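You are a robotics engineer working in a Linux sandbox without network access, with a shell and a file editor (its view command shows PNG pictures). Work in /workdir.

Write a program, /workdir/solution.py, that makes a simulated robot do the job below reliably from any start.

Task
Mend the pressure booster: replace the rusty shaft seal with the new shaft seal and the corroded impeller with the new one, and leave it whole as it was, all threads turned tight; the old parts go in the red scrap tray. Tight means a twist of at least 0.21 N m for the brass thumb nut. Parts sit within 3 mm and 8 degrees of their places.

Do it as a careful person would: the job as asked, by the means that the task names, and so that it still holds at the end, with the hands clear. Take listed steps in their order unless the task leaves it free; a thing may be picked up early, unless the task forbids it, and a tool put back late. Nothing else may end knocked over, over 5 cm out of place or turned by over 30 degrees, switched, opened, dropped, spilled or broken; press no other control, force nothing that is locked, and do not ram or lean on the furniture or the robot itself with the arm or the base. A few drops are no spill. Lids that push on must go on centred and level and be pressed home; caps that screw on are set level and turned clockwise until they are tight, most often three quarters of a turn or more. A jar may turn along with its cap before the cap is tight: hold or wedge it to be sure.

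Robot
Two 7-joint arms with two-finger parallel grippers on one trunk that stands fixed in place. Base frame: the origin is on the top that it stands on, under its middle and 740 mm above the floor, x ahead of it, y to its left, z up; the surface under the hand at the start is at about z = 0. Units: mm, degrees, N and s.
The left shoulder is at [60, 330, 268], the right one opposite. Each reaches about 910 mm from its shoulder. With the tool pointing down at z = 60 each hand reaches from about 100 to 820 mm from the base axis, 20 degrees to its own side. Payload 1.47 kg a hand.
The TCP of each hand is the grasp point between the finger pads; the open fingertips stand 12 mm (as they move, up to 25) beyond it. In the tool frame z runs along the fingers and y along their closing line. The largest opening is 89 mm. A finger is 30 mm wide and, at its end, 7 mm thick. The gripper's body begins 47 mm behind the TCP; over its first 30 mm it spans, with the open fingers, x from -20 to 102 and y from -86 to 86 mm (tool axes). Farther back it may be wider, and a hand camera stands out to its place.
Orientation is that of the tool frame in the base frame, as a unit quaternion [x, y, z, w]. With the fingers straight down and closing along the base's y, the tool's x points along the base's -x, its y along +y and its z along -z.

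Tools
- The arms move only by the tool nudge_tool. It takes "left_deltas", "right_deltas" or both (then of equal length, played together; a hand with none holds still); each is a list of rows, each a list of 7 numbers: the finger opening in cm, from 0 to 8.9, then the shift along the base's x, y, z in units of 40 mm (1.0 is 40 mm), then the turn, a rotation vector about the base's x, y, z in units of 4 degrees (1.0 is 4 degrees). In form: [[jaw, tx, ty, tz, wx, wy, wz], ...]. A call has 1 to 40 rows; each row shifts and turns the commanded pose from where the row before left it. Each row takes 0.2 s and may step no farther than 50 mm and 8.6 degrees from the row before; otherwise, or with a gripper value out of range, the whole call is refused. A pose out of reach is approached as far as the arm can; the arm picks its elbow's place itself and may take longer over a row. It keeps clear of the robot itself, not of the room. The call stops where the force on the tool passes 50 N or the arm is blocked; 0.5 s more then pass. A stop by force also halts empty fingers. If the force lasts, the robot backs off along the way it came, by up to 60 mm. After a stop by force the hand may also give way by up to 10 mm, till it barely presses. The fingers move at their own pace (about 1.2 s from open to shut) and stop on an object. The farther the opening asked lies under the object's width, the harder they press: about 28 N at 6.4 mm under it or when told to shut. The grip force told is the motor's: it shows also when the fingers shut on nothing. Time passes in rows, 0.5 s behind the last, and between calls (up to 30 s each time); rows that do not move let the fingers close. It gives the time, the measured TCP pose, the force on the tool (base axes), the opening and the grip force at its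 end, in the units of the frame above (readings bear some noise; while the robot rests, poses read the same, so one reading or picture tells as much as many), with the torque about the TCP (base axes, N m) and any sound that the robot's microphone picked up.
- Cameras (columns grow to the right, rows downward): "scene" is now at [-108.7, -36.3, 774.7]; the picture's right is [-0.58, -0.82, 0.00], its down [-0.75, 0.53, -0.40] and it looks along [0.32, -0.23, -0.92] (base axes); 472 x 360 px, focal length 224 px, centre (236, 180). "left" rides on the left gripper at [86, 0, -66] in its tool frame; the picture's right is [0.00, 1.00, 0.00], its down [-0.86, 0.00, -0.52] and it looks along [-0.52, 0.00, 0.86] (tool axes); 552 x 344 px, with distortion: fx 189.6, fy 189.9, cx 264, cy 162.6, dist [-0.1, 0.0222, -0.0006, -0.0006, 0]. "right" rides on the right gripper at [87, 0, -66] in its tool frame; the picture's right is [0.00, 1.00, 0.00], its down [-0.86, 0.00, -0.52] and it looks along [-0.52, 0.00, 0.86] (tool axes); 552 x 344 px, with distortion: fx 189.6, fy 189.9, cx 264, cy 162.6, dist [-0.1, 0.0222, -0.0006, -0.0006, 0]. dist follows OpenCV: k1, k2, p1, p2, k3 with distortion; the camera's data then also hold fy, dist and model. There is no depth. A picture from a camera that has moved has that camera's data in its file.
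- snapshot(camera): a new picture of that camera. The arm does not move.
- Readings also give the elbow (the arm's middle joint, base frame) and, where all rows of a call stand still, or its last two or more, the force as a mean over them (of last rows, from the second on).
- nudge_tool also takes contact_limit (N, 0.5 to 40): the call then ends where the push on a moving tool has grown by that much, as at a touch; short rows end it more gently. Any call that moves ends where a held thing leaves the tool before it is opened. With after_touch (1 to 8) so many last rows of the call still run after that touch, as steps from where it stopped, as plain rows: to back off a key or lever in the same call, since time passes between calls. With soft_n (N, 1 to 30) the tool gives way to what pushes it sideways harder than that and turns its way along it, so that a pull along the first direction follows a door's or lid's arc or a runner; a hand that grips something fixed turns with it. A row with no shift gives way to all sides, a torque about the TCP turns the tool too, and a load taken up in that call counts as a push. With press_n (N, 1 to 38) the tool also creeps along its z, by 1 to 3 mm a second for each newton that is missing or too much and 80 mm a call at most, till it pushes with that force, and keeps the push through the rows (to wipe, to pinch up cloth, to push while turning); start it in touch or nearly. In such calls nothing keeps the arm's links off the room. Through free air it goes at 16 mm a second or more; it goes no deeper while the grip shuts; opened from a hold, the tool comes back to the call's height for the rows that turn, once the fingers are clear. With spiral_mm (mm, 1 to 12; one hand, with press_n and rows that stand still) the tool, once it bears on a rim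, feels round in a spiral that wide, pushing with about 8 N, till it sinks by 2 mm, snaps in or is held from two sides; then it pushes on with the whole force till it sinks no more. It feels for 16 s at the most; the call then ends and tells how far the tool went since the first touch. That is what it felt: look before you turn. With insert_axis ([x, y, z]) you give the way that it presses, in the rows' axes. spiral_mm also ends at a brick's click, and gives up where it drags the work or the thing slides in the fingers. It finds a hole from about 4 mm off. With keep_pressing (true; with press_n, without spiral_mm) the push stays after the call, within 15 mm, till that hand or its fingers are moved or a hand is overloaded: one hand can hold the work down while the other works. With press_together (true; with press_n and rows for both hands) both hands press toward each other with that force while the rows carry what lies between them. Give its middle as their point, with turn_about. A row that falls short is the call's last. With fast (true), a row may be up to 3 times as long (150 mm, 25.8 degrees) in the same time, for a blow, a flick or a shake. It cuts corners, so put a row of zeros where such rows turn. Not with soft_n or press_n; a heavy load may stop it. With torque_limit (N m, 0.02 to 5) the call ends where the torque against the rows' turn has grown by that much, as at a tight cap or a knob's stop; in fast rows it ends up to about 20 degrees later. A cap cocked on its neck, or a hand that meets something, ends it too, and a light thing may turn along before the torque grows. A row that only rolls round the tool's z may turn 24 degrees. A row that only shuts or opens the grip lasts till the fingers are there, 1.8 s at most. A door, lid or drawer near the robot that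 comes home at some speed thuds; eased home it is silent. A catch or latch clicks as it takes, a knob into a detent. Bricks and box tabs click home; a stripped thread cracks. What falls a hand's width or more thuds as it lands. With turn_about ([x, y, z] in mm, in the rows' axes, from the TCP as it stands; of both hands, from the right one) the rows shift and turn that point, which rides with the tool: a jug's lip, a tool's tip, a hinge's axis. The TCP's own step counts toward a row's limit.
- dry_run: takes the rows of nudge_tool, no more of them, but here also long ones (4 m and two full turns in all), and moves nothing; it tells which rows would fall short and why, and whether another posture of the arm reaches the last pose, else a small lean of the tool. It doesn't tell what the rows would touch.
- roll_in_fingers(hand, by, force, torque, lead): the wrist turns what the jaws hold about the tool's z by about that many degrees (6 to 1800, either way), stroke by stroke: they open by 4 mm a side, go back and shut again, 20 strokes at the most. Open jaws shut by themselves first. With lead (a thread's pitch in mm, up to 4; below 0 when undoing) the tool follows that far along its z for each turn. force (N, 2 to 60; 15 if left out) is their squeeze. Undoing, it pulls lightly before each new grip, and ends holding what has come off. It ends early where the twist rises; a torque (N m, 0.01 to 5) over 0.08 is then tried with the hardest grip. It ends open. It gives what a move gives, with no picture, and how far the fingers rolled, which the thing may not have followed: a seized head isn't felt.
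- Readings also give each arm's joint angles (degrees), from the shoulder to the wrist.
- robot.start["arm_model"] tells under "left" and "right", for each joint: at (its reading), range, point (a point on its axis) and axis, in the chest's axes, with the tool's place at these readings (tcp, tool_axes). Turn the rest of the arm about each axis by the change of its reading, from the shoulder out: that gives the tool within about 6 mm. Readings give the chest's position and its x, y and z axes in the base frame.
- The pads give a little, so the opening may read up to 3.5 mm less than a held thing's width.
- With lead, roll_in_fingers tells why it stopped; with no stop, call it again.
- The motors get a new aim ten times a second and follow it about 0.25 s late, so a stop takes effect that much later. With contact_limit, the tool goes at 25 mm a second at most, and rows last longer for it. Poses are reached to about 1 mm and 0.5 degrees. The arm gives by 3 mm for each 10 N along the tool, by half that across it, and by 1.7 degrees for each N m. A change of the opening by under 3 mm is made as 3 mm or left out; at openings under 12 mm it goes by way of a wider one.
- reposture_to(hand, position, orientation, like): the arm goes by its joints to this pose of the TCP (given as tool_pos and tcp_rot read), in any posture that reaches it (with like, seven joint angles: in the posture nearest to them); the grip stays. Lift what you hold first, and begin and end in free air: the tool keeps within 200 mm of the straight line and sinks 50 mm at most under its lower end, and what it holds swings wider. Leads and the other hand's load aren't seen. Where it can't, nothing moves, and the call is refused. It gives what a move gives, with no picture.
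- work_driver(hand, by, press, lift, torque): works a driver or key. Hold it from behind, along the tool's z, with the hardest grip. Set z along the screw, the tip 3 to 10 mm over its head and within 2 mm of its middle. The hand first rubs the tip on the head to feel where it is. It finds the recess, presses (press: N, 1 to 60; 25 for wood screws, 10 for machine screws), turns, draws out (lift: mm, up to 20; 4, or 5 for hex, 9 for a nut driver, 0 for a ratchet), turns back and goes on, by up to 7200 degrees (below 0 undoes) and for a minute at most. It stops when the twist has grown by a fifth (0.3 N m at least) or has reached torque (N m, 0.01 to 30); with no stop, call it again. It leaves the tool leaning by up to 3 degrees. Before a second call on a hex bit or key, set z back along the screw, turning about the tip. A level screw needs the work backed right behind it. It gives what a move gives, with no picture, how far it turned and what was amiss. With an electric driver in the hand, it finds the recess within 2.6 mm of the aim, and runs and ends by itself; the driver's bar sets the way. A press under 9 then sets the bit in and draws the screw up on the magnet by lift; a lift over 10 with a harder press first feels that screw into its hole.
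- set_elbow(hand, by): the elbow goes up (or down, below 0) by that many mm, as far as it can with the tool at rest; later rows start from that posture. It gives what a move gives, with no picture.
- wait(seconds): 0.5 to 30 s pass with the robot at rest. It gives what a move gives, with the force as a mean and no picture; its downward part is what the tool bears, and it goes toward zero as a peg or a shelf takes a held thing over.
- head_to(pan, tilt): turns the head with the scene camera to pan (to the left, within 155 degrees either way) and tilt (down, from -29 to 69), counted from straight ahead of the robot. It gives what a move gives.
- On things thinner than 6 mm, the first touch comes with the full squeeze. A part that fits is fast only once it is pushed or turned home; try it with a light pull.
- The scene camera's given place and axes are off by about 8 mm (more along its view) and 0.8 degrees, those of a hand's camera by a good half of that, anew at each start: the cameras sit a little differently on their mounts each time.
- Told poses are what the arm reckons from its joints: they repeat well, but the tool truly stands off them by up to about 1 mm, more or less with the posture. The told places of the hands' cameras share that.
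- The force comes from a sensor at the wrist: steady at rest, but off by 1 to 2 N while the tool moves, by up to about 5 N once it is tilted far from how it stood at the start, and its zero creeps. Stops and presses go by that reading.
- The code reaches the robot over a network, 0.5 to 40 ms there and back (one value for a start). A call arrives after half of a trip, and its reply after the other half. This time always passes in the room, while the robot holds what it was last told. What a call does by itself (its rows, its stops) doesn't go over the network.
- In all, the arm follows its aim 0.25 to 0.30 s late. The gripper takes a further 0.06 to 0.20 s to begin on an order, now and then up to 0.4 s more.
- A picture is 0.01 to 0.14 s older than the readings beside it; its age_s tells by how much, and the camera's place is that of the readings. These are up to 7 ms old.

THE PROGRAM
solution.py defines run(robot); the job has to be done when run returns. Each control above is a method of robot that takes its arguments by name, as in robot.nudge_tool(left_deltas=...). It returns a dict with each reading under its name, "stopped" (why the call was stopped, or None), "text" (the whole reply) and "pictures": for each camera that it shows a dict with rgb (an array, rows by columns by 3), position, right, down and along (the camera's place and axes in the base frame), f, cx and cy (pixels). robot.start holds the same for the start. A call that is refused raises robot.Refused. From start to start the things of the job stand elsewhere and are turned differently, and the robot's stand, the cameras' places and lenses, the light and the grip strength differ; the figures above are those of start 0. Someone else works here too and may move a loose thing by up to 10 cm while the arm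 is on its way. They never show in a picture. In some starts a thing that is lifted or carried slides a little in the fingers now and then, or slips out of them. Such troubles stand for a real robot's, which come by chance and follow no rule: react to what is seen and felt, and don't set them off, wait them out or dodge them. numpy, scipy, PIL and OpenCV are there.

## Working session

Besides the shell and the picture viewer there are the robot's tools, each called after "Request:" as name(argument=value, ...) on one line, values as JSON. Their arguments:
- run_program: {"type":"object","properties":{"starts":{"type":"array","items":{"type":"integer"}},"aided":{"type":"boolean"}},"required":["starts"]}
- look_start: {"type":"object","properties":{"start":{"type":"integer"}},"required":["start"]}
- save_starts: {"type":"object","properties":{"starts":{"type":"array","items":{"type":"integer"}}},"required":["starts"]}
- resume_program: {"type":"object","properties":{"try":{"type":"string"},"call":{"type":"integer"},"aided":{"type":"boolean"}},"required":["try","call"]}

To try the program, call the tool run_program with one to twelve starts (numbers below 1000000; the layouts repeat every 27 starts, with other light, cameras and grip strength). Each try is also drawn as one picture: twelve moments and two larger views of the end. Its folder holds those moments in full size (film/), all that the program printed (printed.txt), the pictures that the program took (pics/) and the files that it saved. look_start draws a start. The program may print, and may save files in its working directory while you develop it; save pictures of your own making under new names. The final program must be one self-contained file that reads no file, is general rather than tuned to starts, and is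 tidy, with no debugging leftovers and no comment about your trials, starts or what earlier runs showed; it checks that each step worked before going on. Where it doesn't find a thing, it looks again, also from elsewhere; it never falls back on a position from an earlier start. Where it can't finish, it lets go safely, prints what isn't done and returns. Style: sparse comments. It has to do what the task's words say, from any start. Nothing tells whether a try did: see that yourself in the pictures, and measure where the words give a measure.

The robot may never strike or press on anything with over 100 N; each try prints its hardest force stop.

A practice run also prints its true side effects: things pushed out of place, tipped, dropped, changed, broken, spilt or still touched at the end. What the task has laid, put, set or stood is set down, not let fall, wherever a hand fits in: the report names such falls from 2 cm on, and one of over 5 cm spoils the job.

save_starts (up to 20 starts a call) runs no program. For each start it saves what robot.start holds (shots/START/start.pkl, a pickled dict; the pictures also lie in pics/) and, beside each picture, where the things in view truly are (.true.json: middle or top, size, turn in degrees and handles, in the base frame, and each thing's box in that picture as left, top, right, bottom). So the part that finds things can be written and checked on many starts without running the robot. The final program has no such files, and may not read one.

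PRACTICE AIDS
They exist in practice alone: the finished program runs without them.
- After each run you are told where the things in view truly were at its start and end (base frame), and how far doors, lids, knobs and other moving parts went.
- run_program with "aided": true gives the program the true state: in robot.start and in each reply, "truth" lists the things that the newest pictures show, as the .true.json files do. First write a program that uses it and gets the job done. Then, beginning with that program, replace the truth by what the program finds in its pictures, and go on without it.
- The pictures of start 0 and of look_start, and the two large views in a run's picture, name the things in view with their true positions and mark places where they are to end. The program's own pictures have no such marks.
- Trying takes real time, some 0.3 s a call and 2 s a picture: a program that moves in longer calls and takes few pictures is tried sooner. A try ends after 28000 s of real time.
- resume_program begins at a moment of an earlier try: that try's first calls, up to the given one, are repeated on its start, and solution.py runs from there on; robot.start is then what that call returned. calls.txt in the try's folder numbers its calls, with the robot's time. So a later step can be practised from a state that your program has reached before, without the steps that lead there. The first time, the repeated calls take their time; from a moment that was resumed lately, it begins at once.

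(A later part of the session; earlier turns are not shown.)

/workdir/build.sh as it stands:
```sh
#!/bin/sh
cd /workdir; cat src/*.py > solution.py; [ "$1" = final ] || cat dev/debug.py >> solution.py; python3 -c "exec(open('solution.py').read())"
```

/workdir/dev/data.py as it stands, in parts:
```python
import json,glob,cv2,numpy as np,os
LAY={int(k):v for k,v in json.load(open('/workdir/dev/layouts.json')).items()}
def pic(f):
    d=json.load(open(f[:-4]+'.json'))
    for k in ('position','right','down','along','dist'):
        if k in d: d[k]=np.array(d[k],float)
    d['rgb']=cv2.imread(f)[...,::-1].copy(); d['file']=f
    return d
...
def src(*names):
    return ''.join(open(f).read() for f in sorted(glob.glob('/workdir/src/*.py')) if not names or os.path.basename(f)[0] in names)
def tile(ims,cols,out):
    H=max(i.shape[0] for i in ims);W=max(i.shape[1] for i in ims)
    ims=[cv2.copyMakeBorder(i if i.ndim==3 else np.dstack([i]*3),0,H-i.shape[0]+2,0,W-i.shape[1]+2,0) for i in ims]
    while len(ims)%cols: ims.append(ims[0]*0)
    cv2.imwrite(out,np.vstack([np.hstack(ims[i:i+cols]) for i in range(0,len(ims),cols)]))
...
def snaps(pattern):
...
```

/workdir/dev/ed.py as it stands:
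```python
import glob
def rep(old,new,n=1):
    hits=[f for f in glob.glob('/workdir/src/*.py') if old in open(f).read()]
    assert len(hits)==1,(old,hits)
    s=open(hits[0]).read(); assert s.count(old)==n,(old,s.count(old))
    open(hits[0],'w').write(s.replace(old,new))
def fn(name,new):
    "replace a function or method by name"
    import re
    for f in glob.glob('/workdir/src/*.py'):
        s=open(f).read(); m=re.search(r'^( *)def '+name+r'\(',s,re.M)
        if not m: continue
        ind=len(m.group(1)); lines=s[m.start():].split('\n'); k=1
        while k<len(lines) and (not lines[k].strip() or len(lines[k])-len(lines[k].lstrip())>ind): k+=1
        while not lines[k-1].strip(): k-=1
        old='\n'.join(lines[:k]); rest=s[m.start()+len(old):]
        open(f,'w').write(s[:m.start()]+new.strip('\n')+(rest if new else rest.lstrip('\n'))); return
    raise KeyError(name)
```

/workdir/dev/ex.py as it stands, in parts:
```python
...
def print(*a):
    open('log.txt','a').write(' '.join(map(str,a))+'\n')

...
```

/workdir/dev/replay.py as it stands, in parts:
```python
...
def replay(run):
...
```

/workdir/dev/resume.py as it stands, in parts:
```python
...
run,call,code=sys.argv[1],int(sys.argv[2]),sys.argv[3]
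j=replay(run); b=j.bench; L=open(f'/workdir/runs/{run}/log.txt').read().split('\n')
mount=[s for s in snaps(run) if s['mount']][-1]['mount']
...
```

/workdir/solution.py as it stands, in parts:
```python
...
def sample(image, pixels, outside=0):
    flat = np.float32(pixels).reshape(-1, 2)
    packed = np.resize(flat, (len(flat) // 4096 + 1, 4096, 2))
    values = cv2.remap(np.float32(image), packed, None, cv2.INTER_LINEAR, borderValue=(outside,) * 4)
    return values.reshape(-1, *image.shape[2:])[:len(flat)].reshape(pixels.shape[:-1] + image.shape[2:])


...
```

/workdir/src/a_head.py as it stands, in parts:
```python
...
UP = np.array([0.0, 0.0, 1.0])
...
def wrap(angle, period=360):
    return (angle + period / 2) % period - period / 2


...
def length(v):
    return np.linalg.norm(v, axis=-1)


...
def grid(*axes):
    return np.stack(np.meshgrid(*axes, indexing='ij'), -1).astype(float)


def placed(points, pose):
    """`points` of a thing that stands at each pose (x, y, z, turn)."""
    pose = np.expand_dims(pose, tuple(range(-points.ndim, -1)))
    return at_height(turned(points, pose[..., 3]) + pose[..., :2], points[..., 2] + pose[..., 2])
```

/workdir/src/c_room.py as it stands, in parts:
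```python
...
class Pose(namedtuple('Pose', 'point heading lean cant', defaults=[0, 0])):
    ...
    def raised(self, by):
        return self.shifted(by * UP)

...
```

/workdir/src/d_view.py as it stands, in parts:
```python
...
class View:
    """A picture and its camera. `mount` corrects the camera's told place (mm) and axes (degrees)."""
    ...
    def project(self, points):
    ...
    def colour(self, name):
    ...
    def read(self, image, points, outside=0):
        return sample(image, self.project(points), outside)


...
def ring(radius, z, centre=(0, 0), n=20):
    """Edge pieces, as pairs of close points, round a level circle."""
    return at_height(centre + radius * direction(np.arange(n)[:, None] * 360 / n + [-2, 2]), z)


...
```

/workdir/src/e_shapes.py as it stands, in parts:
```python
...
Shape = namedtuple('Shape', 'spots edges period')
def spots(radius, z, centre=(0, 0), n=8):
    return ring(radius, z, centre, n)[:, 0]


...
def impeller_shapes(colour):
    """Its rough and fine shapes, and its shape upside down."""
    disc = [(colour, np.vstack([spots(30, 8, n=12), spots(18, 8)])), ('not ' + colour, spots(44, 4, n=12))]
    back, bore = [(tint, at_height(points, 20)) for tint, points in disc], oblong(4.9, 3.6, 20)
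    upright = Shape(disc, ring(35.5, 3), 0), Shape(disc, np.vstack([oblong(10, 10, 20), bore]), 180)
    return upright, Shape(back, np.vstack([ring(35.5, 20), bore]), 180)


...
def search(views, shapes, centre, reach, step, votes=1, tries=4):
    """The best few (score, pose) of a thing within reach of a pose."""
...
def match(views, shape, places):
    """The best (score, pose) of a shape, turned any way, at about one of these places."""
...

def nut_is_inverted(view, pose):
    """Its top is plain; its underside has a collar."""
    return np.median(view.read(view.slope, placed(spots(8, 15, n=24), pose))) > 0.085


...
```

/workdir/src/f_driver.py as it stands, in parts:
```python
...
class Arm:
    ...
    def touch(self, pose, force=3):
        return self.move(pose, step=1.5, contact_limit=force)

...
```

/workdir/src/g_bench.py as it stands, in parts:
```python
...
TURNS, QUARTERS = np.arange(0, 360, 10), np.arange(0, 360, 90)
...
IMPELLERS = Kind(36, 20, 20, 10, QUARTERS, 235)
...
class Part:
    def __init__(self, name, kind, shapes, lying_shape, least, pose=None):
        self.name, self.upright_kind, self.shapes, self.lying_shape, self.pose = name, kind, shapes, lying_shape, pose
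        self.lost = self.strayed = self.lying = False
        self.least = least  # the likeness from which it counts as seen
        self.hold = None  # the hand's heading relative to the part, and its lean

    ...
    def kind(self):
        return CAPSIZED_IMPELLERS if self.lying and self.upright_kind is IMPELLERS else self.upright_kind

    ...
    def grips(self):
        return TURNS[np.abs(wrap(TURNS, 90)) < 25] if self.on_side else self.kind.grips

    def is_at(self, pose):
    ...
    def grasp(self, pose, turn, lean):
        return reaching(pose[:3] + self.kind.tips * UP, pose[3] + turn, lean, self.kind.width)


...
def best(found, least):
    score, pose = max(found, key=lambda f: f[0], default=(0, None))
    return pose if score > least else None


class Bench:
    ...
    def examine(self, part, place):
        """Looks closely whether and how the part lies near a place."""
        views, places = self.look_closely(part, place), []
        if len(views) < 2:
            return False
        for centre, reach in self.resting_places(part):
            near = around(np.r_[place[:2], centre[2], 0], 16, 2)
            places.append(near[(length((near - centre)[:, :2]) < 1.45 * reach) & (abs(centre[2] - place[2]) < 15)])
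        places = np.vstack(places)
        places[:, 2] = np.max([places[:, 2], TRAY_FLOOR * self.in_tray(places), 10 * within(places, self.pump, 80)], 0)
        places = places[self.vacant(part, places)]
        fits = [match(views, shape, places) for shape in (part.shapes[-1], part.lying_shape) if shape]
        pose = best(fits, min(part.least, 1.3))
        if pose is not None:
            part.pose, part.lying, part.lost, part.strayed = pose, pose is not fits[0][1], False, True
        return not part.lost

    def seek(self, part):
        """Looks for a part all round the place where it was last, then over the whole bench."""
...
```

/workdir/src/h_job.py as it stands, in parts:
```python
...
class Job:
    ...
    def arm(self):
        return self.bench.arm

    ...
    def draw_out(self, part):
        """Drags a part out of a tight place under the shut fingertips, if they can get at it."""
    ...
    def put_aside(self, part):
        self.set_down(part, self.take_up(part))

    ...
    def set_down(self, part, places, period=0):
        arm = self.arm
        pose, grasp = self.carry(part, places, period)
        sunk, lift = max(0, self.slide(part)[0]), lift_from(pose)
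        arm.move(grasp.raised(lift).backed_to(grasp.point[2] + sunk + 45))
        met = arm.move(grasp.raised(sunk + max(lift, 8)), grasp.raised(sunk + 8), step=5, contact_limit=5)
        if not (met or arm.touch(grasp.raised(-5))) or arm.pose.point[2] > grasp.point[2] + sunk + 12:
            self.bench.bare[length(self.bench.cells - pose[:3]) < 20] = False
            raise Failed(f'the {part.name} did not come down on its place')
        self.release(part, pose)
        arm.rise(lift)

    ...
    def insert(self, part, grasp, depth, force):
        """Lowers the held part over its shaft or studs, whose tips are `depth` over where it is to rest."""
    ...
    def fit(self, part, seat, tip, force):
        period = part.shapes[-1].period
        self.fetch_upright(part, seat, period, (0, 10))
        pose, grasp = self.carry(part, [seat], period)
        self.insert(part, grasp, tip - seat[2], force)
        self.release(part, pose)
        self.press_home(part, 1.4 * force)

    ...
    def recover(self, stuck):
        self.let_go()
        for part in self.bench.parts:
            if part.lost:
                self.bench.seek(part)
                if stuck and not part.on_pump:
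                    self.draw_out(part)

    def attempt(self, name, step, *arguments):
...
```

```bash
cd /workdir; f() { grep -v -E "SNAP|look_from|search|hover.rise|look_closely|let_go " | cut -c1-150; }; ./at 045_start269 1 3 0 | f;  ./at 045_start269 2 8 1 | f; grep -n -E "> match|> seek|PRINT" runs/045_start269/log.txt | cut -c1-80 | head -34; ./at 045_start269 4 5 0 | f; ./at 045_start269 5 24 0 | f
```

```text
143 pick.settle 360.9 [147.3 80.1 193.1] F [-0.1 -0.2 0.0] Tz 0.00 gap 32.9 N0
144 fetch.pick 362.4 [147.7 79.7 173.5] F [0.0 -0.5 0.2] Tz 0.00 gap 32.9 N0
145 pick.grip 364.4 [147.7 79.7 173.5] F [-0.2 -0.5 0.3] Tz 0.00 gap 19.9 N17
146 fetch.pick 365.9 [147.7 79.9 194.3] F [0.1 -0.6 0.1] Tz -0.01 gap 15.0 N0 STOP6 the held thing left the tool
PRINT While scrapping the corroded impeller: the old impeller slipped out of the fingers.
172 fetch.pick 420.1 [146.4 81.3 369.7] F [0.0 -0.6 0.1] Tz -0.01 gap 33.2 N0
173 hover.travel.swing_to 424.4 [146.2 80.6 369.1] F [-0.3 -0.5 0.2] Tz 0.01 gap 33.2 N0
 > approach old impeller True (180 0)
175 pick.descend 430.5 [146.8 80.7 228.9] F [0.0 -0.5 0.3] Tz 0.00 gap 33.2 N0
176 pick.settle 431.4 [145.5 81.1 193.1] F [0.0 -0.6 0.5] Tz -0.01 gap 33.2 N0
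177 pick.settle 432.1 [146.8 80.4 193.0] F [-0.2 -0.9 0.6] Tz 0.01 gap 33.2 N0
178 fetch.pick 433.6 [146.6 81.8 173.6] F [-0.3 -0.2 0.3] Tz 0.00 gap 33.2 N0
179 pick.grip 435.7 [147.6 81.9 173.6] F [3.6 -0.1 0.5] Tz -0.01 gap 19.9 N17
 # corroded impeller [148 80 149] -88 0
180 fetch.pick 438.1 [146.1 81.2 212.3] F [0.1 -0.4 0.0] Tz 0.00 gap 15.0 N0 STOP11 the held thing left the tool
 # corroded impeller [139 81 160] -97 49
PRINT While scrapping the corroded impeller: the old impeller slipped out of the fingers.
233:PRINT While scrapping the corroded impeller: the old impeller slipped out of
275:    > match 3 180 1.58 [146.4, 80.9, 139.0, 92.0]
276:    > match 3 180 1.32 [144.9, 79.4, 127.0, 88.0]
277:    > seek old impeller [146.4, 80.9, 139.0, 92.0] False
290:PRINT While scrapping the corroded impeller: the old impeller slipped out of
333:    > match 3 180 0.97 [146.4, 79.8, 147.0, 82.0]
334:    > match 3 180 1.09 [147.4, 76.3, 143.0, 94.0]
347:    > match 3 180 0.95 [146.2, 80.5, 147.0, 4.0]
348:    > match 3 180 1.08 [146.7, 81.5, 143.0, 82.0]
361:    > match 3 180 0.86 [146.5, 75.4, 115.0, 78.0]
362:    > match 3 180 1.06 [145.5, 77.4, 135.0, 80.0]
406:    > match 3 180 0.82 [144.6, 77.9, 127.0, -6.0]
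407:    > match 3 180 0.89 [150.1, 76.4, 127.0, 136.0]
420:    > match 3 180 1.04 [143.5, 81.1, 151.0, 176.0]
421:    > match 3 180 1.01 [145.0, 80.6, 151.0, 160.0]
434:    > match 3 180 0.95 [147.4, 79.3, 159.0, 62.0]
435:    > match 3 180 0.86 [148.9, 77.8, 163.0, 52.0]
479:    > match 3 180 0.47 [151.2, 79.1, 131.0, 80.0]
480:    > match 3 180 0.72 [151.7, 79.6, 131.0, 92.0]
495:    > match 3 180 0.03 [108.0, 122.4, 10.0, 42.0]
496:    > match 3 180 0.03 [106.5, 111.4, 10.0, 160.0]
511:    > match 3 180 0.79 [147.9, 76.9, 115.0, 150.0]
512:    > match 3 180 0.81 [155.4, 75.9, 115.0, 126.0]
513:PRINT While scrapping the corroded impeller: the old impeller was not found.
555:    > match 3 180 0.90 [146.7, 79.1, 147.0, 0.0]
556:    > match 3 180 1.03 [151.2, 82.1, 123.0, 84.0]
569:    > match 3 180 1.00 [146.0, 79.6, 147.0, 82.0]
570:    > match 3 180 1.07 [146.5, 80.1, 147.0, 80.0]
583:    > match 3 180 0.85 [144.0, 76.0, 115.0, 80.0]
584:    > match 3 180 1.02 [148.5, 83.5, 127.0, 6.0]
628:    > match 3 180 1.01 [145.2, 80.3, 147.0, 166.0]
629:    > match 3 180 1.02 [147.2, 78.3, 147.0, 92.0]
642:    > match 3 180 0.86 [148.0, 73.9, 115.0, 76.0]
643:    > match 3 180 0.97 [152.0, 80.9, 127.0, 58.0]
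 # corroded impeller [118 57 142] -51 40
516 hover.travel.swing_to 1148.0 [123.3 65.0 368.4] F [-0.7 -1.1 -0.7] Tz 0.01 gap 36.0 N0
 # corroded impeller [117 57 142] -50 40
 # corroded impeller [116 58 142] -51 40
PRINT While scrapping the corroded impeller: the hand met something on its way down.
537 hover.travel.swing_to 1196.0 [121.9 62.9 369.4] F [-0.7 -1.1 -0.6] Tz 0.01 gap 35.7 N0
 > match 3 180 0.96 [111.2 59.6 115.0 122.0]
 > match 3 180 1.17 [124.2 65.6 115.0 144.0]
 > seek old impeller [124.2 65.6 115.0 144.0] True
541 pick.rise 1203.7 [123.3 62.9 369.5] F [-0.5 -1.0 -0.6] Tz 0.00 gap 35.7 N0
542 fetch.pick 1205.2 [123.4 62.9 369.7] F [-0.7 -1.0 -0.8] Tz 0.00 gap 84.0 N0
543 hover.travel.swing_to 1210.3 [124.5 65.8 368.6] F [-0.6 -1.1 -0.4] Tz 0.00 gap 84.0 N0
 > approach old impeller True (70 0)
545 pick.descend 1216.8 [124.4 65.2 219.0] F [-0.4 -1.3 -0.3] Tz 0.00 gap 84.0 N0
546 pick.settle 1217.7 [124.5 66.7 168.4] F [-0.3 -0.8 -0.9] Tz 0.00 gap 83.6 N0
547 pick.settle 1218.4 [123.5 64.3 169.9] F [-0.6 -1.3 -0.6] Tz 0.00 gap 84.0 N0
548 fetch.pick 1220.5 [124.2 66.3 138.1] F [-0.5 -1.2 -0.5] Tz 0.00 gap 84.0 N0
549 pick.grip 1222.1 [124.1 66.2 138.2] F [-0.6 -1.1 -0.5] Tz -0.01 gap 71.8 N18
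 # corroded impeller [115 58 141] -50 38
550 fetch.pick 1226.8 [124.3 66.5 217.9] F [-0.7 -1.3 -2.2] Tz -0.01 gap 71.8 N19
 # corroded impeller [115 59 221] -50 39
551 pick.rise 1227.7 [124.3 66.7 254.2] F [-0.4 -1.0 -2.3] Tz -0.01 gap 71.8 N18
 # corroded impeller [115 59 257] -50 39
552 hover.travel.swing_to 1229.9 [113.3 142.7 369.2] F [-0.4 -1.2 -2.1] Tz 0.00 gap 71.8 N18
 # corroded impeller [118 131 372] 22 39
553 hover.travel.swing_to 1230.7 [118.3 143.8 368.4] F [-0.4 -1.2 -2.1] Tz 0.00 gap 71.8 N18
 # corroded impeller [123 133 372] 23 39
554 hover.travel.swing_to 1233.2 [218.2 -180.2 253.7] F [-0.6 -1.1 -2.1] Tz 0.01 gap 71.0 N17
 # corroded impeller [229 -177 256] 107 40
557 hover.travel.swing_to 1235.6 [219.5 -178.4 253.8] F [-0.6 -1.1 -2.1] Tz 0.00 gap 71.0 N18
 # corroded impeller [227 -188 255] 37 40
 > slide old impeller 0 0
559 scrap.set_down 1237.5 [219.8 -177.2 72.5] F [-0.8 -1.2 -1.6] Tz 0.00 gap 71.0 N18
 # corroded impeller [227 -187 74] 36 40
560 scrap.set_down 1239.7 [219.8 -178.1 36.4] F [-0.5 -1.2 -1.6] Tz 0.01 gap 71.0 N18
 # corroded impeller [227 -187 38] 36 40
561 set_down.touch 1242.2 [219.7 -178.1 22.5] F [-0.7 -1.6 -1.0] Tz 0.00 gap 70.7 N18
 # corroded impeller [226 -185 25] 35 20
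PRINT While scrapping the corroded impeller: the old impeller did not come down on its place.
```

```bash
cd /workdir; cat > /tmp/e.py <<'EOF'
import sys; sys.path.insert(0,'dev')
from ed import *
rep("arm.touch(grasp.raised(-5))","arm.touch(grasp.raised(-12))")
rep("""def nut_is_inverted(view, pose):""",'''def match_propped(views, capsized, place):
    """The best (score, pose) of an impeller that is propped up near a place; its level diameter runs along y."""
    span, middle, fits = np.arange(-20, 21, 5), 20 * UP, []
    places = place + grid(span, span, span + 10, [0]).reshape(-1, 4)
    for tilt in Rotation.from_euler('y', [[25], [42], [60]], degrees=True).as_matrix():
        patches = [(colour, (points - middle) @ tilt + middle) for colour, points in capsized.spots]
        fits.append(match(views, Shape(patches, ring(35.5, 0) @ tilt + middle, 360), places))
    return max(fits, key=lambda fit: fit[0])


def nut_is_inverted(view, pose):''')
EOF
python3 /tmp/e.py; cat > dev/prop_test.py <<'EOF'
import sys,time,re; sys.path.insert(0,'/workdir/dev')
from data import *
exec(src()); np.set_printoptions(precision=0,suppress=True)
for run in sys.argv[1:]:
    S={s['n']:s for s in snaps(run)}; cur=[]; M=[]; k=0
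    for l in open(f'runs/{run}/log.txt'):
        if 'look_closely.look SNAP' in l: cur.append(S[int(l.split()[0])])
        if 'PRINT' in l: cur=[]
        if '> match' in l:
            M.append((float(l.split()[4]),np.array(eval(re.search(r'\[.*\]',l)[0]))))
            if len(M)==2 or 'casing' in cur[0]['part']:
                nm=cur[0]['part']; k+=1
                if 'impeller' in nm and (k<5 or k%4==0):
                    V=[View(pic(s['file']),np.array(s['mount'])) for s in cur]; t=time.time()
                    sc,p=match_propped(V,impeller_shapes('brass' if 'new' in nm else 'green')[1],M[0][1]*[1,1,1,0])
                    T=[t_ for s in cur for t_ in s['truth'] if t_['name']==nm.replace('old','corroded')]
                    print(run,'%.2f %.2f | %.2f'%(M[0][0],M[1][0],sc),p+[0,0,20,0],'| true',T and (T[0]['centre'],T[0]['tilt']),'%.0fs'%(time.time()-t))
                cur=[]; M=[]
EOF
python3 dev/prop_test.py 045_start269 045_start245 045_start247 043_start240 042_start204 040_start167 040_start171 | sed 's/\.0//g'
```

```text
045_start269 1.58 1.32 | 1.41 [145.  80. 149.  -2.] | true ([148, 80, 149], 0) 1s
045_start269 0.97 19 | 1.54 [145.  80. 157. 344.] | true ([139, 81, 160], 49) 1s
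045_start269 0.95 18 | 1.48 [145.  80. 162. 350.] | true ([139, 81, 160], 49) 1s
045_start269 0.86 16 | 1.52 [142.  82. 160.  -4.] | true ([139, 81, 160], 49) 1s
045_start269 0.47 0.72 | 1.27 [146.  84. 161. 356.] | true ([139, 81, 160], 49) 1s
045_start269 10 17 | 1.60 [144.  81. 157.  -4.] | true ([139, 81, 160], 49) 1s
045_start269 0.99 0.82 | 1.37 [146.  75. 169. 350.] | true ([139, 81, 160], 49) 1s
045_start245 1.81 1.36 | 1.49 [149.  31.  10. 264.] | true ([150, 26, 10], 0) 1s
045_start247 1.73 1.26 | 1.44 [208. 111. 125. 170.] | true ([208, 112, 125], 9) 1s
045_start247 1.85 1.34 | 1.65 [133. -55.  10.   4.] | true ([139, -55, 10], 0) 1s
043_start240 1.72 1.30 | 1.49 [258. 167.  14.  80.] | true ([259, 173, 14], 0) 1s
042_start204 1.85 1.58 | 1.72 [ 197. -274.   10.  220.] | true ([196, -276, 10], 0) 1s
042_start204 1.28 1.94 | 1.62 [ 284. -513.   10.   16.] | true ([282, -514, 10], 180) 1s
040_start167 1.37 1.16 | 1.59 [254. 222.  10. 198.] | true ([252, 220, 17], 12) 1s
040_start167 1.39 1.23 | 1.54 [257. 218.  10. 168.] | true ([253, 219, 17], 12) 1s
040_start167 1.42 1.19 | 1.55 [255. 221.  10. 198.] | true ([253, 219, 17], 12) 1s
040_start167 1.48 1.16 | 1.57 [256. 220.  15. 200.] | true ([253, 218, 17], 11) 1s
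040_start171 1.23 1.93 | 1.60 [284. 460.  25.   2.] | true [] 1s
040_start171 1.85 1.34 | 1.60 [307. 390.  10. 266.] | true ([309, 386, 10], 0) 1s
040_start171 1.86 1.35 | 1.61 [186. 543.  10. 264.] | true ([188, 541, 10], 0) 1s
```

```bash
cd /workdir; cat > /tmp/e.py <<'EOF'
import sys; sys.path.insert(0,'dev')
from ed import *
rep("self.lost = self.strayed = self.lying = False","self.lost = self.strayed = self.lying = self.propped = False")
rep("""        return TURNS[np.abs(wrap(TURNS, 90)) < 25] if self.on_side else self.kind.grips
""","""        if self.propped:
            return TURNS[np.abs(wrap(TURNS, 180)) < 15]
        return TURNS[np.abs(wrap(TURNS, 90)) < 25] if self.on_side else self.kind.grips
""")
rep("""        pose = best(fits, min(part.least, 1.3))
        if pose is not None:
            part.pose, part.lying, part.lost, part.strayed = pose, pose is not fits[0][1], False, True
        return not part.lost
""","""        if part.upright_kind is IMPELLERS:
            score, pose = match_propped(views, part.lying_shape, fits[0][1])
            fits.append((score - 0.25, pose))  # so free a fit has to be clearly the better one
        way = int(np.argmax([score for score, _ in fits]))
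        if fits[way][0] < min(part.least, 1.3):
            return False
        part.pose, part.lying, part.propped, part.lost, part.strayed = fits[way][1], way > 0, way > 1, False, True
        return True
""")
rep("""            if part.lost:
                self.bench.seek(part)
                if stuck and not part.on_pump:
                    self.draw_out(part)
""","""            if part.lost or part.propped:
                self.bench.seek(part)
                if stuck and not part.on_pump:
                    self.draw_out(part)
                if part.propped:  # it comes to lie flat, either way up
                    self.put_aside(part)
                    self.bench.seek(part)
""")
EOF
python3 /tmp/e.py; python3 dev/resume.py 045_start269 181 "n=b.old_impeller; n.pose=A([146.,81,0,0]); n.lost=True; j.attempt('x',j.recover,False); go(5,7)" | tail -4
```

```text
 [146.  81.   0.   0.]
 [148.  80. 117.   0.]
 [291. 221.   0.  73.]
 [208. -30.   0.  -1.]]
```

Request:
resume_program(try="045_start269", call=181, aided=true)

```text
start 269: the program ran to its end; ended at 1113 s after 394 calls; force stops 0; side effects: none; picture: runs/046_start269/film.png
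truly, at the start (base frame, mm): new shaft seal middle [208.0, -30.0, 11.0], turned -148.0 degrees; new impeller middle [293.0, 220.0, 10.0], turned -106.0 degrees; booster casing middle [147.0, 80.0, 152.0], turned -90.0 degrees; brass thumb nut middle [210.0, 80.0, 172.0], turned -90.0 degrees; brass thumb nut middle [120.0, 135.0, 172.0], turned -90.0 degrees; brass thumb nut middle [120.0, 25.0, 172.0], turned -90.0 degrees; pump scrap top [189.0, -167.0, 4.0], turned -115.0 degrees; booster leaflet middle [469.0, 327.0, 133.0], turned -88.0 degrees; blue float middle [378.0, -140.0, 21.0], turned -79.0 degrees; blue nozzle strip middle [478.0, 0.0, 8.0], turned -92.0 degrees
truly, at the end (base frame, mm): new shaft seal middle [208.0, -30.0, 11.0], turned -148.0 degrees; new impeller middle [293.0, 220.0, 10.0], turned -106.0 degrees; booster casing middle [342.0, -1.0, 40.0], turned -50.0 degrees; brass thumb nut middle [298.0, 421.0, 8.0], turned -81.0 degrees; brass thumb nut middle [327.0, 140.0, 8.0], turned -155.0 degrees; rusty shaft seal middle [148.0, 80.0, 128.0], turned -90.0 degrees; corroded impeller middle [412.0, 507.0, 10.0], turned 34.0 degrees; pump scrap top [189.0, -167.0, 4.0], turned -115.0 degrees
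While x: the old impeller slipped out of the fingers.
While x: the old impeller was not found.
While x: the old impeller was not found.
While x: the old impeller was not found.
While x: the old impeller was not found.
While x: the old impeller was not found.
While scrapping the corroded impeller: the fingers did not get the old impeller.
While scrapping the corroded impeller: the old impeller was not found.
While scrapping the corroded impeller: the old impeller was not found.
While scrapping the corroded impeller: the old impeller was not found.
While scrapping the corroded impeller: the old impeller was not found.
While scrapping the corroded impeller: the old impeller was not found.
Not done scrapping the corroded impeller
```

```bash
cd /workdir; f() { grep -v -E "SNAP|look_from|search|hover.rise|look_closely|let_go |swing_to" | cut -c1-140; }; ./at 046_start269 1 30 1 | f | tail -19; grep -A60 -m1 PRINT runs/046_start269/log.txt | grep -E "search . 600|search .. 600|match" | head -4 | cut -c1-120;  grep -E "search .. 600" runs/046_start269/log.txt | head -3 | cut -c1-120
```

```text
 > match 3 360 1.40 [148.4 79.3 137.0 356.0]
 > match 3 360 1.62 [143.4 79.8 137.0 352.0]
 > match 3 360 1.19 [137.4 81.3 142.0 360.0]
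 > seek old impeller [143.4 79.8 137.0 352.0] True
 > free_spots old impeller [157.5 545.8] [297.5 340.8] [97.5 585.8] [212.5 590.8] [222.5 510.8] [327.5 625.8]
25 pick.rise 493.6 [148.8 78.3 369.4] F [0.2 -0.4 0.1] Tz 0.00 gap 36.0 N0
26 take_up.pick 495.1 [149.1 77.8 368.9] F [0.2 -0.2 0.0] Tz -0.01 gap 83.6 N0
 > approach old impeller True (10 0)
29 pick.descend 504.2 [143.1 79.7 218.5] F [0.1 -0.2 0.4] Tz 0.01 gap 83.6 N0
30 pick.settle 504.9 [143.6 79.9 191.4] F [0.3 -0.2 0.4] Tz 0.00 gap 83.6 N0
31 take_up.pick 507.0 [143.6 79.8 160.7] F [-0.1 -0.1 0.2] Tz 0.00 gap 83.6 N0
32 pick.grip 508.8 [143.5 80.1 160.6] F [-0.2 -0.2 0.3] Tz 0.00 gap 71.8 N16
33 take_up.pick 512.3 [143.2 80.0 219.1] F [-0.2 -0.4 -1.2] Tz 0.00 gap 71.8 N17
 # corroded impeller [139 81 218] -97 49
34 pick.rise 513.2 [143.6 80.5 254.2] F [-0.1 -0.3 -1.4] Tz 0.00 gap 71.8 N17
 # corroded impeller [140 81 253] -97 49
 # corroded impeller [438 503 27] 41 32
PRINT While x: the old impeller slipped out of the fingers.
 # corroded impeller [412 507 10] 34 0
    > search 4 600 1.34 [413.0, 506.4, 0.0, 36.0] 0.94 [396.7, 515.1, 0.0, 6.0]
    > search 10 600 1.54 [410.5, 506.4, 0.0, 37.0] 0.94 [396.7, 515.1, 0.0, 6.0]
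    > search 10 600 1.54 [410.5, 506.4, 0.0, 37.0] 0.94 [396.7, 515.1, 0.0, 6.0]
    > search 15 600 1.58 [409.2, 506.4, 0.0, 37.0] 0.96 [399.2, 516.4, 0.0, 49.0]
    > search 10 600 1.47 [413.0, 507.6, 0.0, 128.0] 0.97 [396.7, 516.4, 0.0, 22.0]
```

```bash
cd /workdir; cat > /tmp/t.py <<'EOF'
import sys; sys.path.insert(0,'/workdir/dev')
from replay import *
j=replay('045_start269'); b=j.bench; L=b.arm.room.tall[-1]; print(L.min(0),L.max(0))
P=np.array([412,507,10.]); ims=[]; seen=[]
for s in snaps('046_start269'):
    if s['n']<38: continue
    p=pic(s['file'])
    if any(length(p['position']-q)<60 for q in seen): continue
    seen.append(p['position']); v=View(p,np.array(s['mount'])); c=v.project(P).astype(int)
    g=v.read(v.colour('green'),placed(spots(25,0),np.r_[P,0])).mean()
    if g<0.3: continue
    im=p['rgb'][...,::-1].copy()
    E=L[(L[:,2]<1)&(L[:,1]>L[:,1].max()-14)]
    for e in v.project(E[::3]): cv2.circle(im,tuple(e.astype(int).tolist()),1,(0,0,255),-1)
    x0,y0=np.clip(c[0]-130,0,292),np.clip(c[1]-100,0,144); ims.append(cv2.resize(im[y0:y0+200,x0:x0+260],None,fx=1.4,fy=1.4))
tile(ims[:6],3,'v/a.png')
EOF
python3 /tmp/t.py
```

```text
[368. 118.   0.] [579. 548. 285.]
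```

View /workdir/v/a.png

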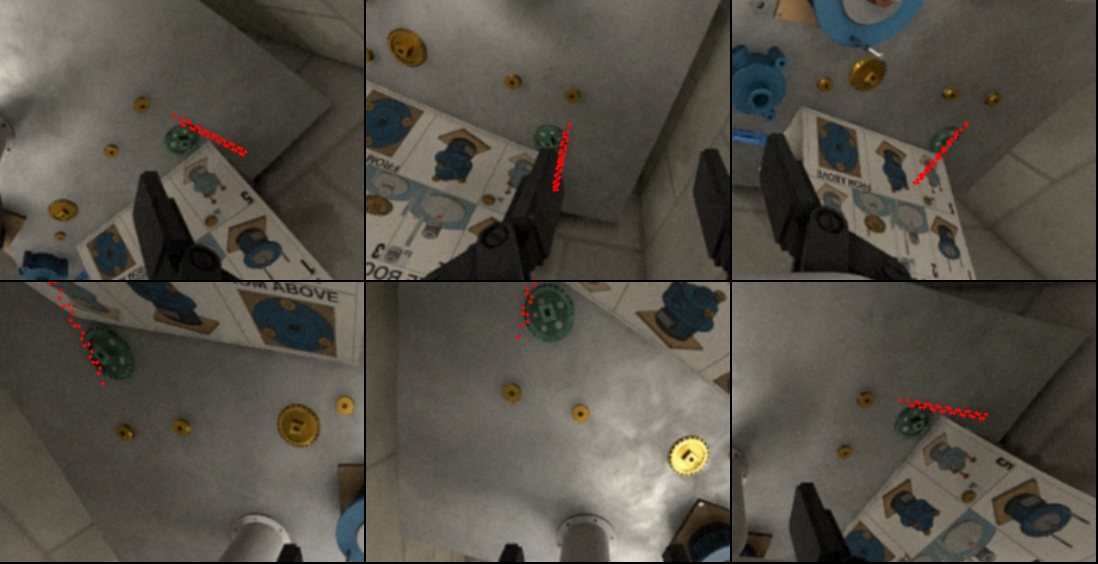

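```bash
cd /workdir; grep "leaflet" runs/046_start269/log.txt runs/045_start269/log.txt | cut -c1-100; sed -i 's/^    E=L.*/    E=placed(on_leaflet(oblong(150,210,0,20)[:,0]+[86,126,0]),np.array([418,206,0,2.]))/; s/E\[::3\]/E/; s/ims\[:6\]/ims[2:5]/' /tmp/t.py; python3 /tmp/t.py
```

```text
runs/046_start269/log.txt:        # booster leaflet [469, 327, 133] -88 0
runs/046_start269/log.txt:        # booster leaflet [517, 308, 133] -101 0
runs/045_start269/log.txt:        # booster leaflet [469, 327, 133] -88 0
[368. 118.   0.] [579. 548. 285.]
```

View /workdir/v/a.png

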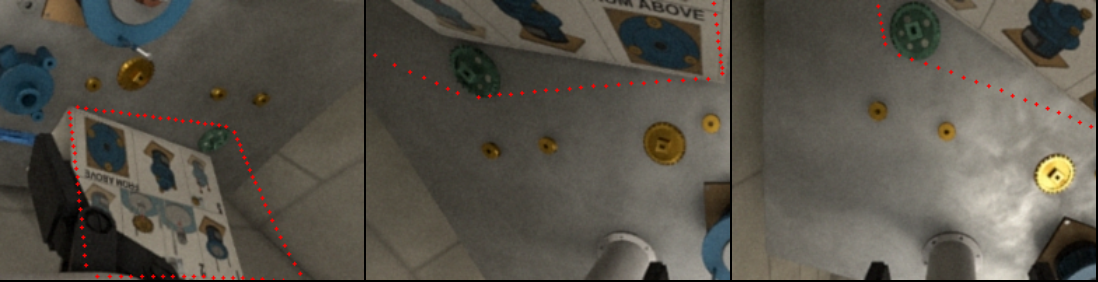

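```bash
cd /workdir; grep -B9 -A3 "leaflet \[517" runs/046_start269/log.txt | sed 's/attempt\.recover\.//' | cut -c1-190
```

```text
    > search 4 3
    > search 4 3
    > search 4 3
    > search 4 3
46 seek.look_round.look_from.travel.swing_to 538.0 [170.0, -130.2, 368.9] F [-0.1, -0.4, 0.1] Tz -0.01 gap 66.1 N0 q7 77
47 seek.look_round.look_from.look SNAP
48 seek.look_round.look_from.travel.swing_to 542.2 [229.5, -130.3, 369.0] F [-0.2, -0.4, 0.2] Tz 0.00 gap 66.1 N0 q7 -100
49 seek.look_round.look_from.look SNAP
50 seek.look_round.look_from.travel.swing_to 545.8 [310.1, 100.4, 368.9] F [-0.3, -0.4, 0.2] Tz 0.00 gap 66.1 N0 q7 42
        # booster leaflet [517, 308, 133] -101 0
51 seek.look_round.look_from.look SNAP
52 seek.look_round.look_from.travel.swing_to 547.7 [299.5, 400.7, 368.5] F [-0.1, -0.4, 0.1] Tz 0.00 gap 66.1 N0 q7 4
53 seek.look_round.look_from.look SNAP
```

```bash
cd /workdir; awk '/^34 /,/^46 /' runs/046_start269/log.txt | grep -v -E "search|STATE" | sed 's/attempt\.recover\.//' | cut -c1-170; python3 - <<'EOF'
import json
for l in open('/workdir/runs/046_start269/snaps.jsonl'):
    s=json.loads(l)
    if s['n']<54: print(s['n'],[(t['centre'],t['yaw']) for t in s['truth'] if 'leaflet' in t['name']],end='; ')
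EOF
```

```text
34 put_aside.take_up.pick.rise.move 513.2 [143.6, 80.5, 254.2] F [-0.1, -0.3, -1.4] Tz 0.00 gap 71.8 N17 q7 72
        # corroded impeller [140, 81, 253] -97 49
35 put_aside.set_down.carry.hover.travel.swing_to 517.0 [114.7, 582.6, 254.8] F [-0.1, -0.1, 0.0] Tz 0.00 gap 66.1 N0 q7 1 heard: thud stopped (left hand): the held thing
        # corroded impeller [438, 503, 27] 41 32
PRINT While x: the old impeller slipped out of the fingers.
36 let_go.move 517.7 [114.8, 582.6, 254.7] F [-0.3, -0.1, 0.0] Tz 0.00 gap 66.1 N0 q7 1
        # corroded impeller [412, 507, 10] 34 0
37 let_go.rise.move 522.8 [114.5, 582.6, 368.6] F [-0.2, -0.2, 0.0] Tz -0.01 gap 66.1 N0 q7 1
38 seek.look_from.travel.swing_to 525.9 [99.8, 596.0, 368.6] F [-0.2, -0.3, 0.1] Tz 0.00 gap 66.1 N0 q7 -121
39 seek.look_from.look SNAP
40 seek.look_from.travel.swing_to 528.2 [99.3, 570.4, 368.8] F [0.0, 0.0, 0.0] Tz 0.00 gap 66.1 N0 q7 -41
41 seek.look_from.look SNAP
42 seek.look_from.travel.swing_to 530.7 [124.1, 564.6, 368.9] F [-0.1, -0.3, -0.1] Tz 0.00 gap 66.1 N0 q7 44
43 seek.look_from.look SNAP
44 seek.look_from.travel.swing_to 533.0 [133.6, 588.8, 369.1] F [-0.3, -0.5, -0.1] Tz -0.01 gap 66.1 N0 q7 124
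45 seek.look_from.look SNAP
46 seek.look_round.look_from.travel.swing_to 538.0 [170.0, -130.2, 368.9] F [-0.1, -0.4, 0.1] Tz -0.01 gap 66.1 N0 q7 77
4 []; 6 []; 8 []; 10 []; 14 [([469.0, 327.0, 133.0], -88.0)]; 19 [([469.0, 327.0, 133.0], -88.0)]; 24 [([469.0, 327.0, 133.0], -88.0)]; 39 []; 41 []; 43 []; 45 []; 47 []; 49 []; 51 [([517.0, 308.0, 133.0], -101.0)]; 53 [([517.0, 308.0, 133.0], -101.0)]; 
```

View /workdir/runs/046_start269/film.png

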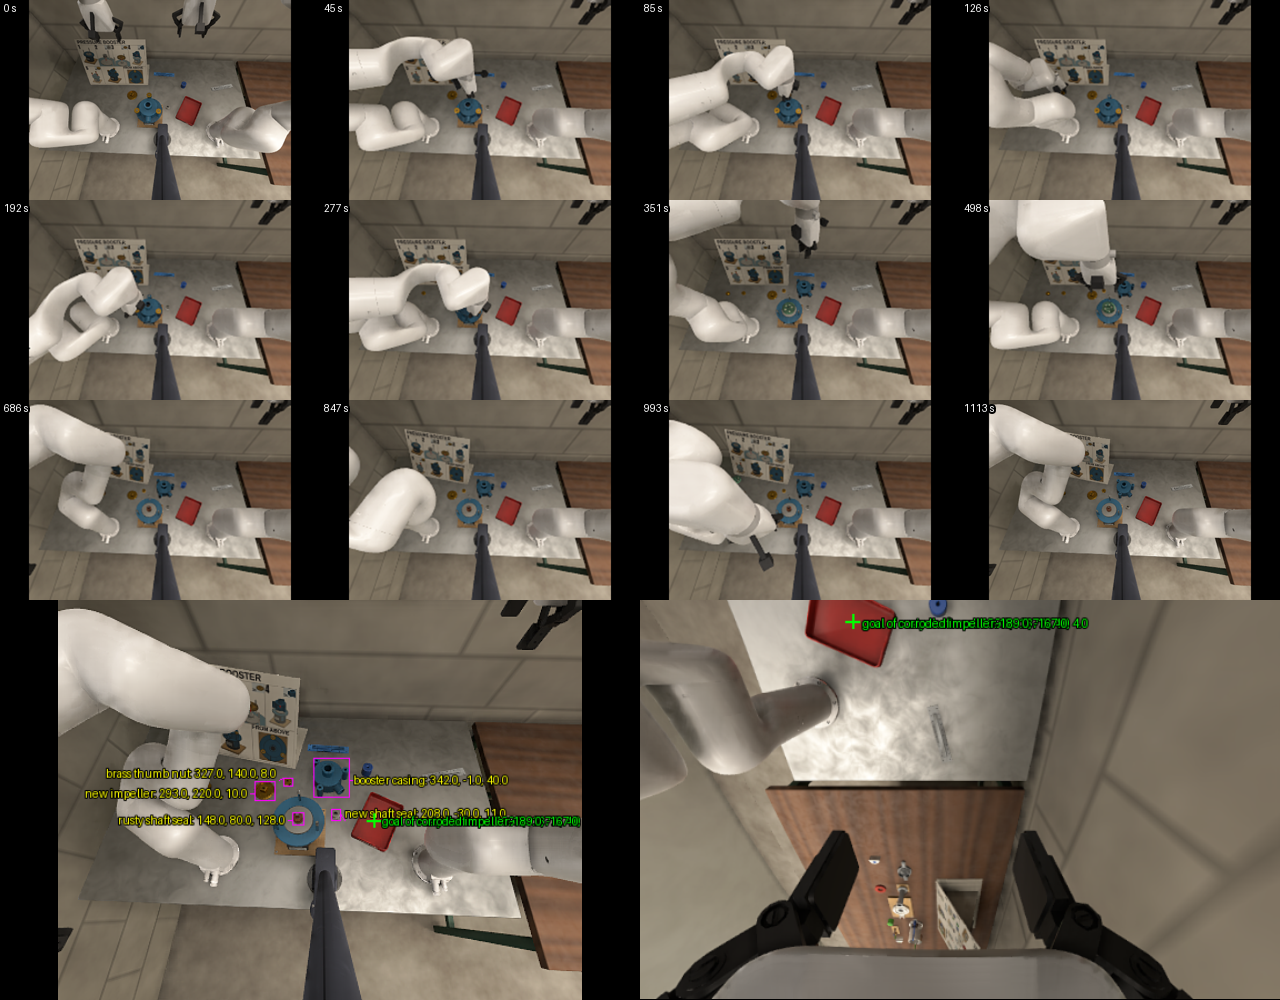

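```bash
cd /workdir; ./build.sh final; wc -l solution.py; awk 'length>120' solution.py; python3 -m pyflakes solution.py 2>&1 | head; grep -n -E "open\(|truth|_log|import " solution.py; python3 -c "
import random; random.seed(); L=random.sample(range(27),27); print([27*random.randrange(40,3000)+k for k in L])"
```

```text
1473 solution.py
python3.13: No module named pyflakes
2:import re
3:from collections import namedtuple
4:from contextlib import suppress
5:from itertools import chain, product
7:import cv2
8:import numpy as np
9:from scipy import ndimage
10:from scipy.optimize import least_squares
11:from scipy.spatial import cKDTree
12:from scipy.spatial.transform import Rotation
[34707, 24041, 65365, 14927, 58041, 63750, 70587, 55674, 4470, 54682, 72481, 9082, 70327, 69666, 31280, 37066, 16190, 10986, 60230, 69649, 34238, 69767, 24335, 49172, 70930, 75702, 50629]
```

```bash
cd /workdir; cat > dev/unused.py <<'EOF'
import ast,re,collections
s=open('/workdir/solution.py').read(); t=ast.parse(s); words=collections.Counter(re.findall(r'\w+',s)); names=set()
for n in ast.walk(t):
    if isinstance(n,(ast.FunctionDef,ast.ClassDef)): names.add(n.name)
    if isinstance(n,ast.alias): names.add(n.asname or n.name)
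    if isinstance(n,ast.Name): names.add(n.id)
    if isinstance(n,ast.Attribute) and isinstance(n.ctx,ast.Store): names.add(n.attr)
    if isinstance(n,ast.FunctionDef):
        N=[m for m in ast.walk(n) if isinstance(m,ast.Name)]
        u=({m.id for m in N if isinstance(m.ctx,ast.Store)}|{a.arg for a in n.args.args})-{m.id for m in N if isinstance(m.ctx,ast.Load)}-{'_','self'}
        if u: print(n.name,u)
import builtins
print([n for n in names if words[n]<2 and not hasattr(builtins,n)])
EOF
python3 dev/unused.py; grep -n "#" solution.py | cut -c1-130 | sed 's/.*#/#/' | tr '\n' ' '
```

```text
['product', '__getitem__']
# ---- The arms: kinematics and room needed ---- # parts are held this far beyond the TCP, near the ends of the pads # x, y toward the other arm, z, radius, with all joints at zero # the pump's x runs from its axis away from its side outlet # the fingers draw back as they open # the shoulder sits on the arm's own foot # only they may come near the bench and the walls # it also stays over the bench # ---- Seeing ---- # ranges of log(R/G) and log(G/B), the picture's colour cast taken out # A shape has coloured spots and edges; it looks the same again after `period` degrees, or at any turn with 0. # heights of the parts' undersides # the hand itself # ---- Moving one arm ---- # nothing is held: the fingers came off what they touched # ---- What is where ---- # width: across the grip; tips: height of the fingertips over the underside; grips: the hand's headings on it; # carried_at: the hand's height on the way; is_inverted: tells from a view whether the held part is upside down # the likeness from which it counts as seen # the hand's heading relative to the part, and its lean # so free a fit has to be clearly the better one # ---- The job ---- # the hand's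 leans while it tips a part over # N m # the fingers square it up # a seal sits tight on its shaft # its rim stays on the bench, so it swings on between the fingers # it comes to lie flat, either way up 
```

```bash
cd /workdir; sed -i 's/from itertools import chain, product/from itertools import chain/' src/a_head.py; ./build.sh final; python3 dev/unused.py; tail -12 solution.py; md5sum solution.py
```

```text
['__getitem__']
        yield 'clearing the hand away', self.arm.park


def run(robot):
    job = Job(robot)
    for name, *step in job.steps():
        if not job.attempt(name, *step):
            if job.arm:
                job.give_up()
            print(f'Not done: {name} and all that follows it.')
            return
    print('The pressure booster is mended.')
71ac39c3ccff8219c3b054c9a3136dee  solution.py
```

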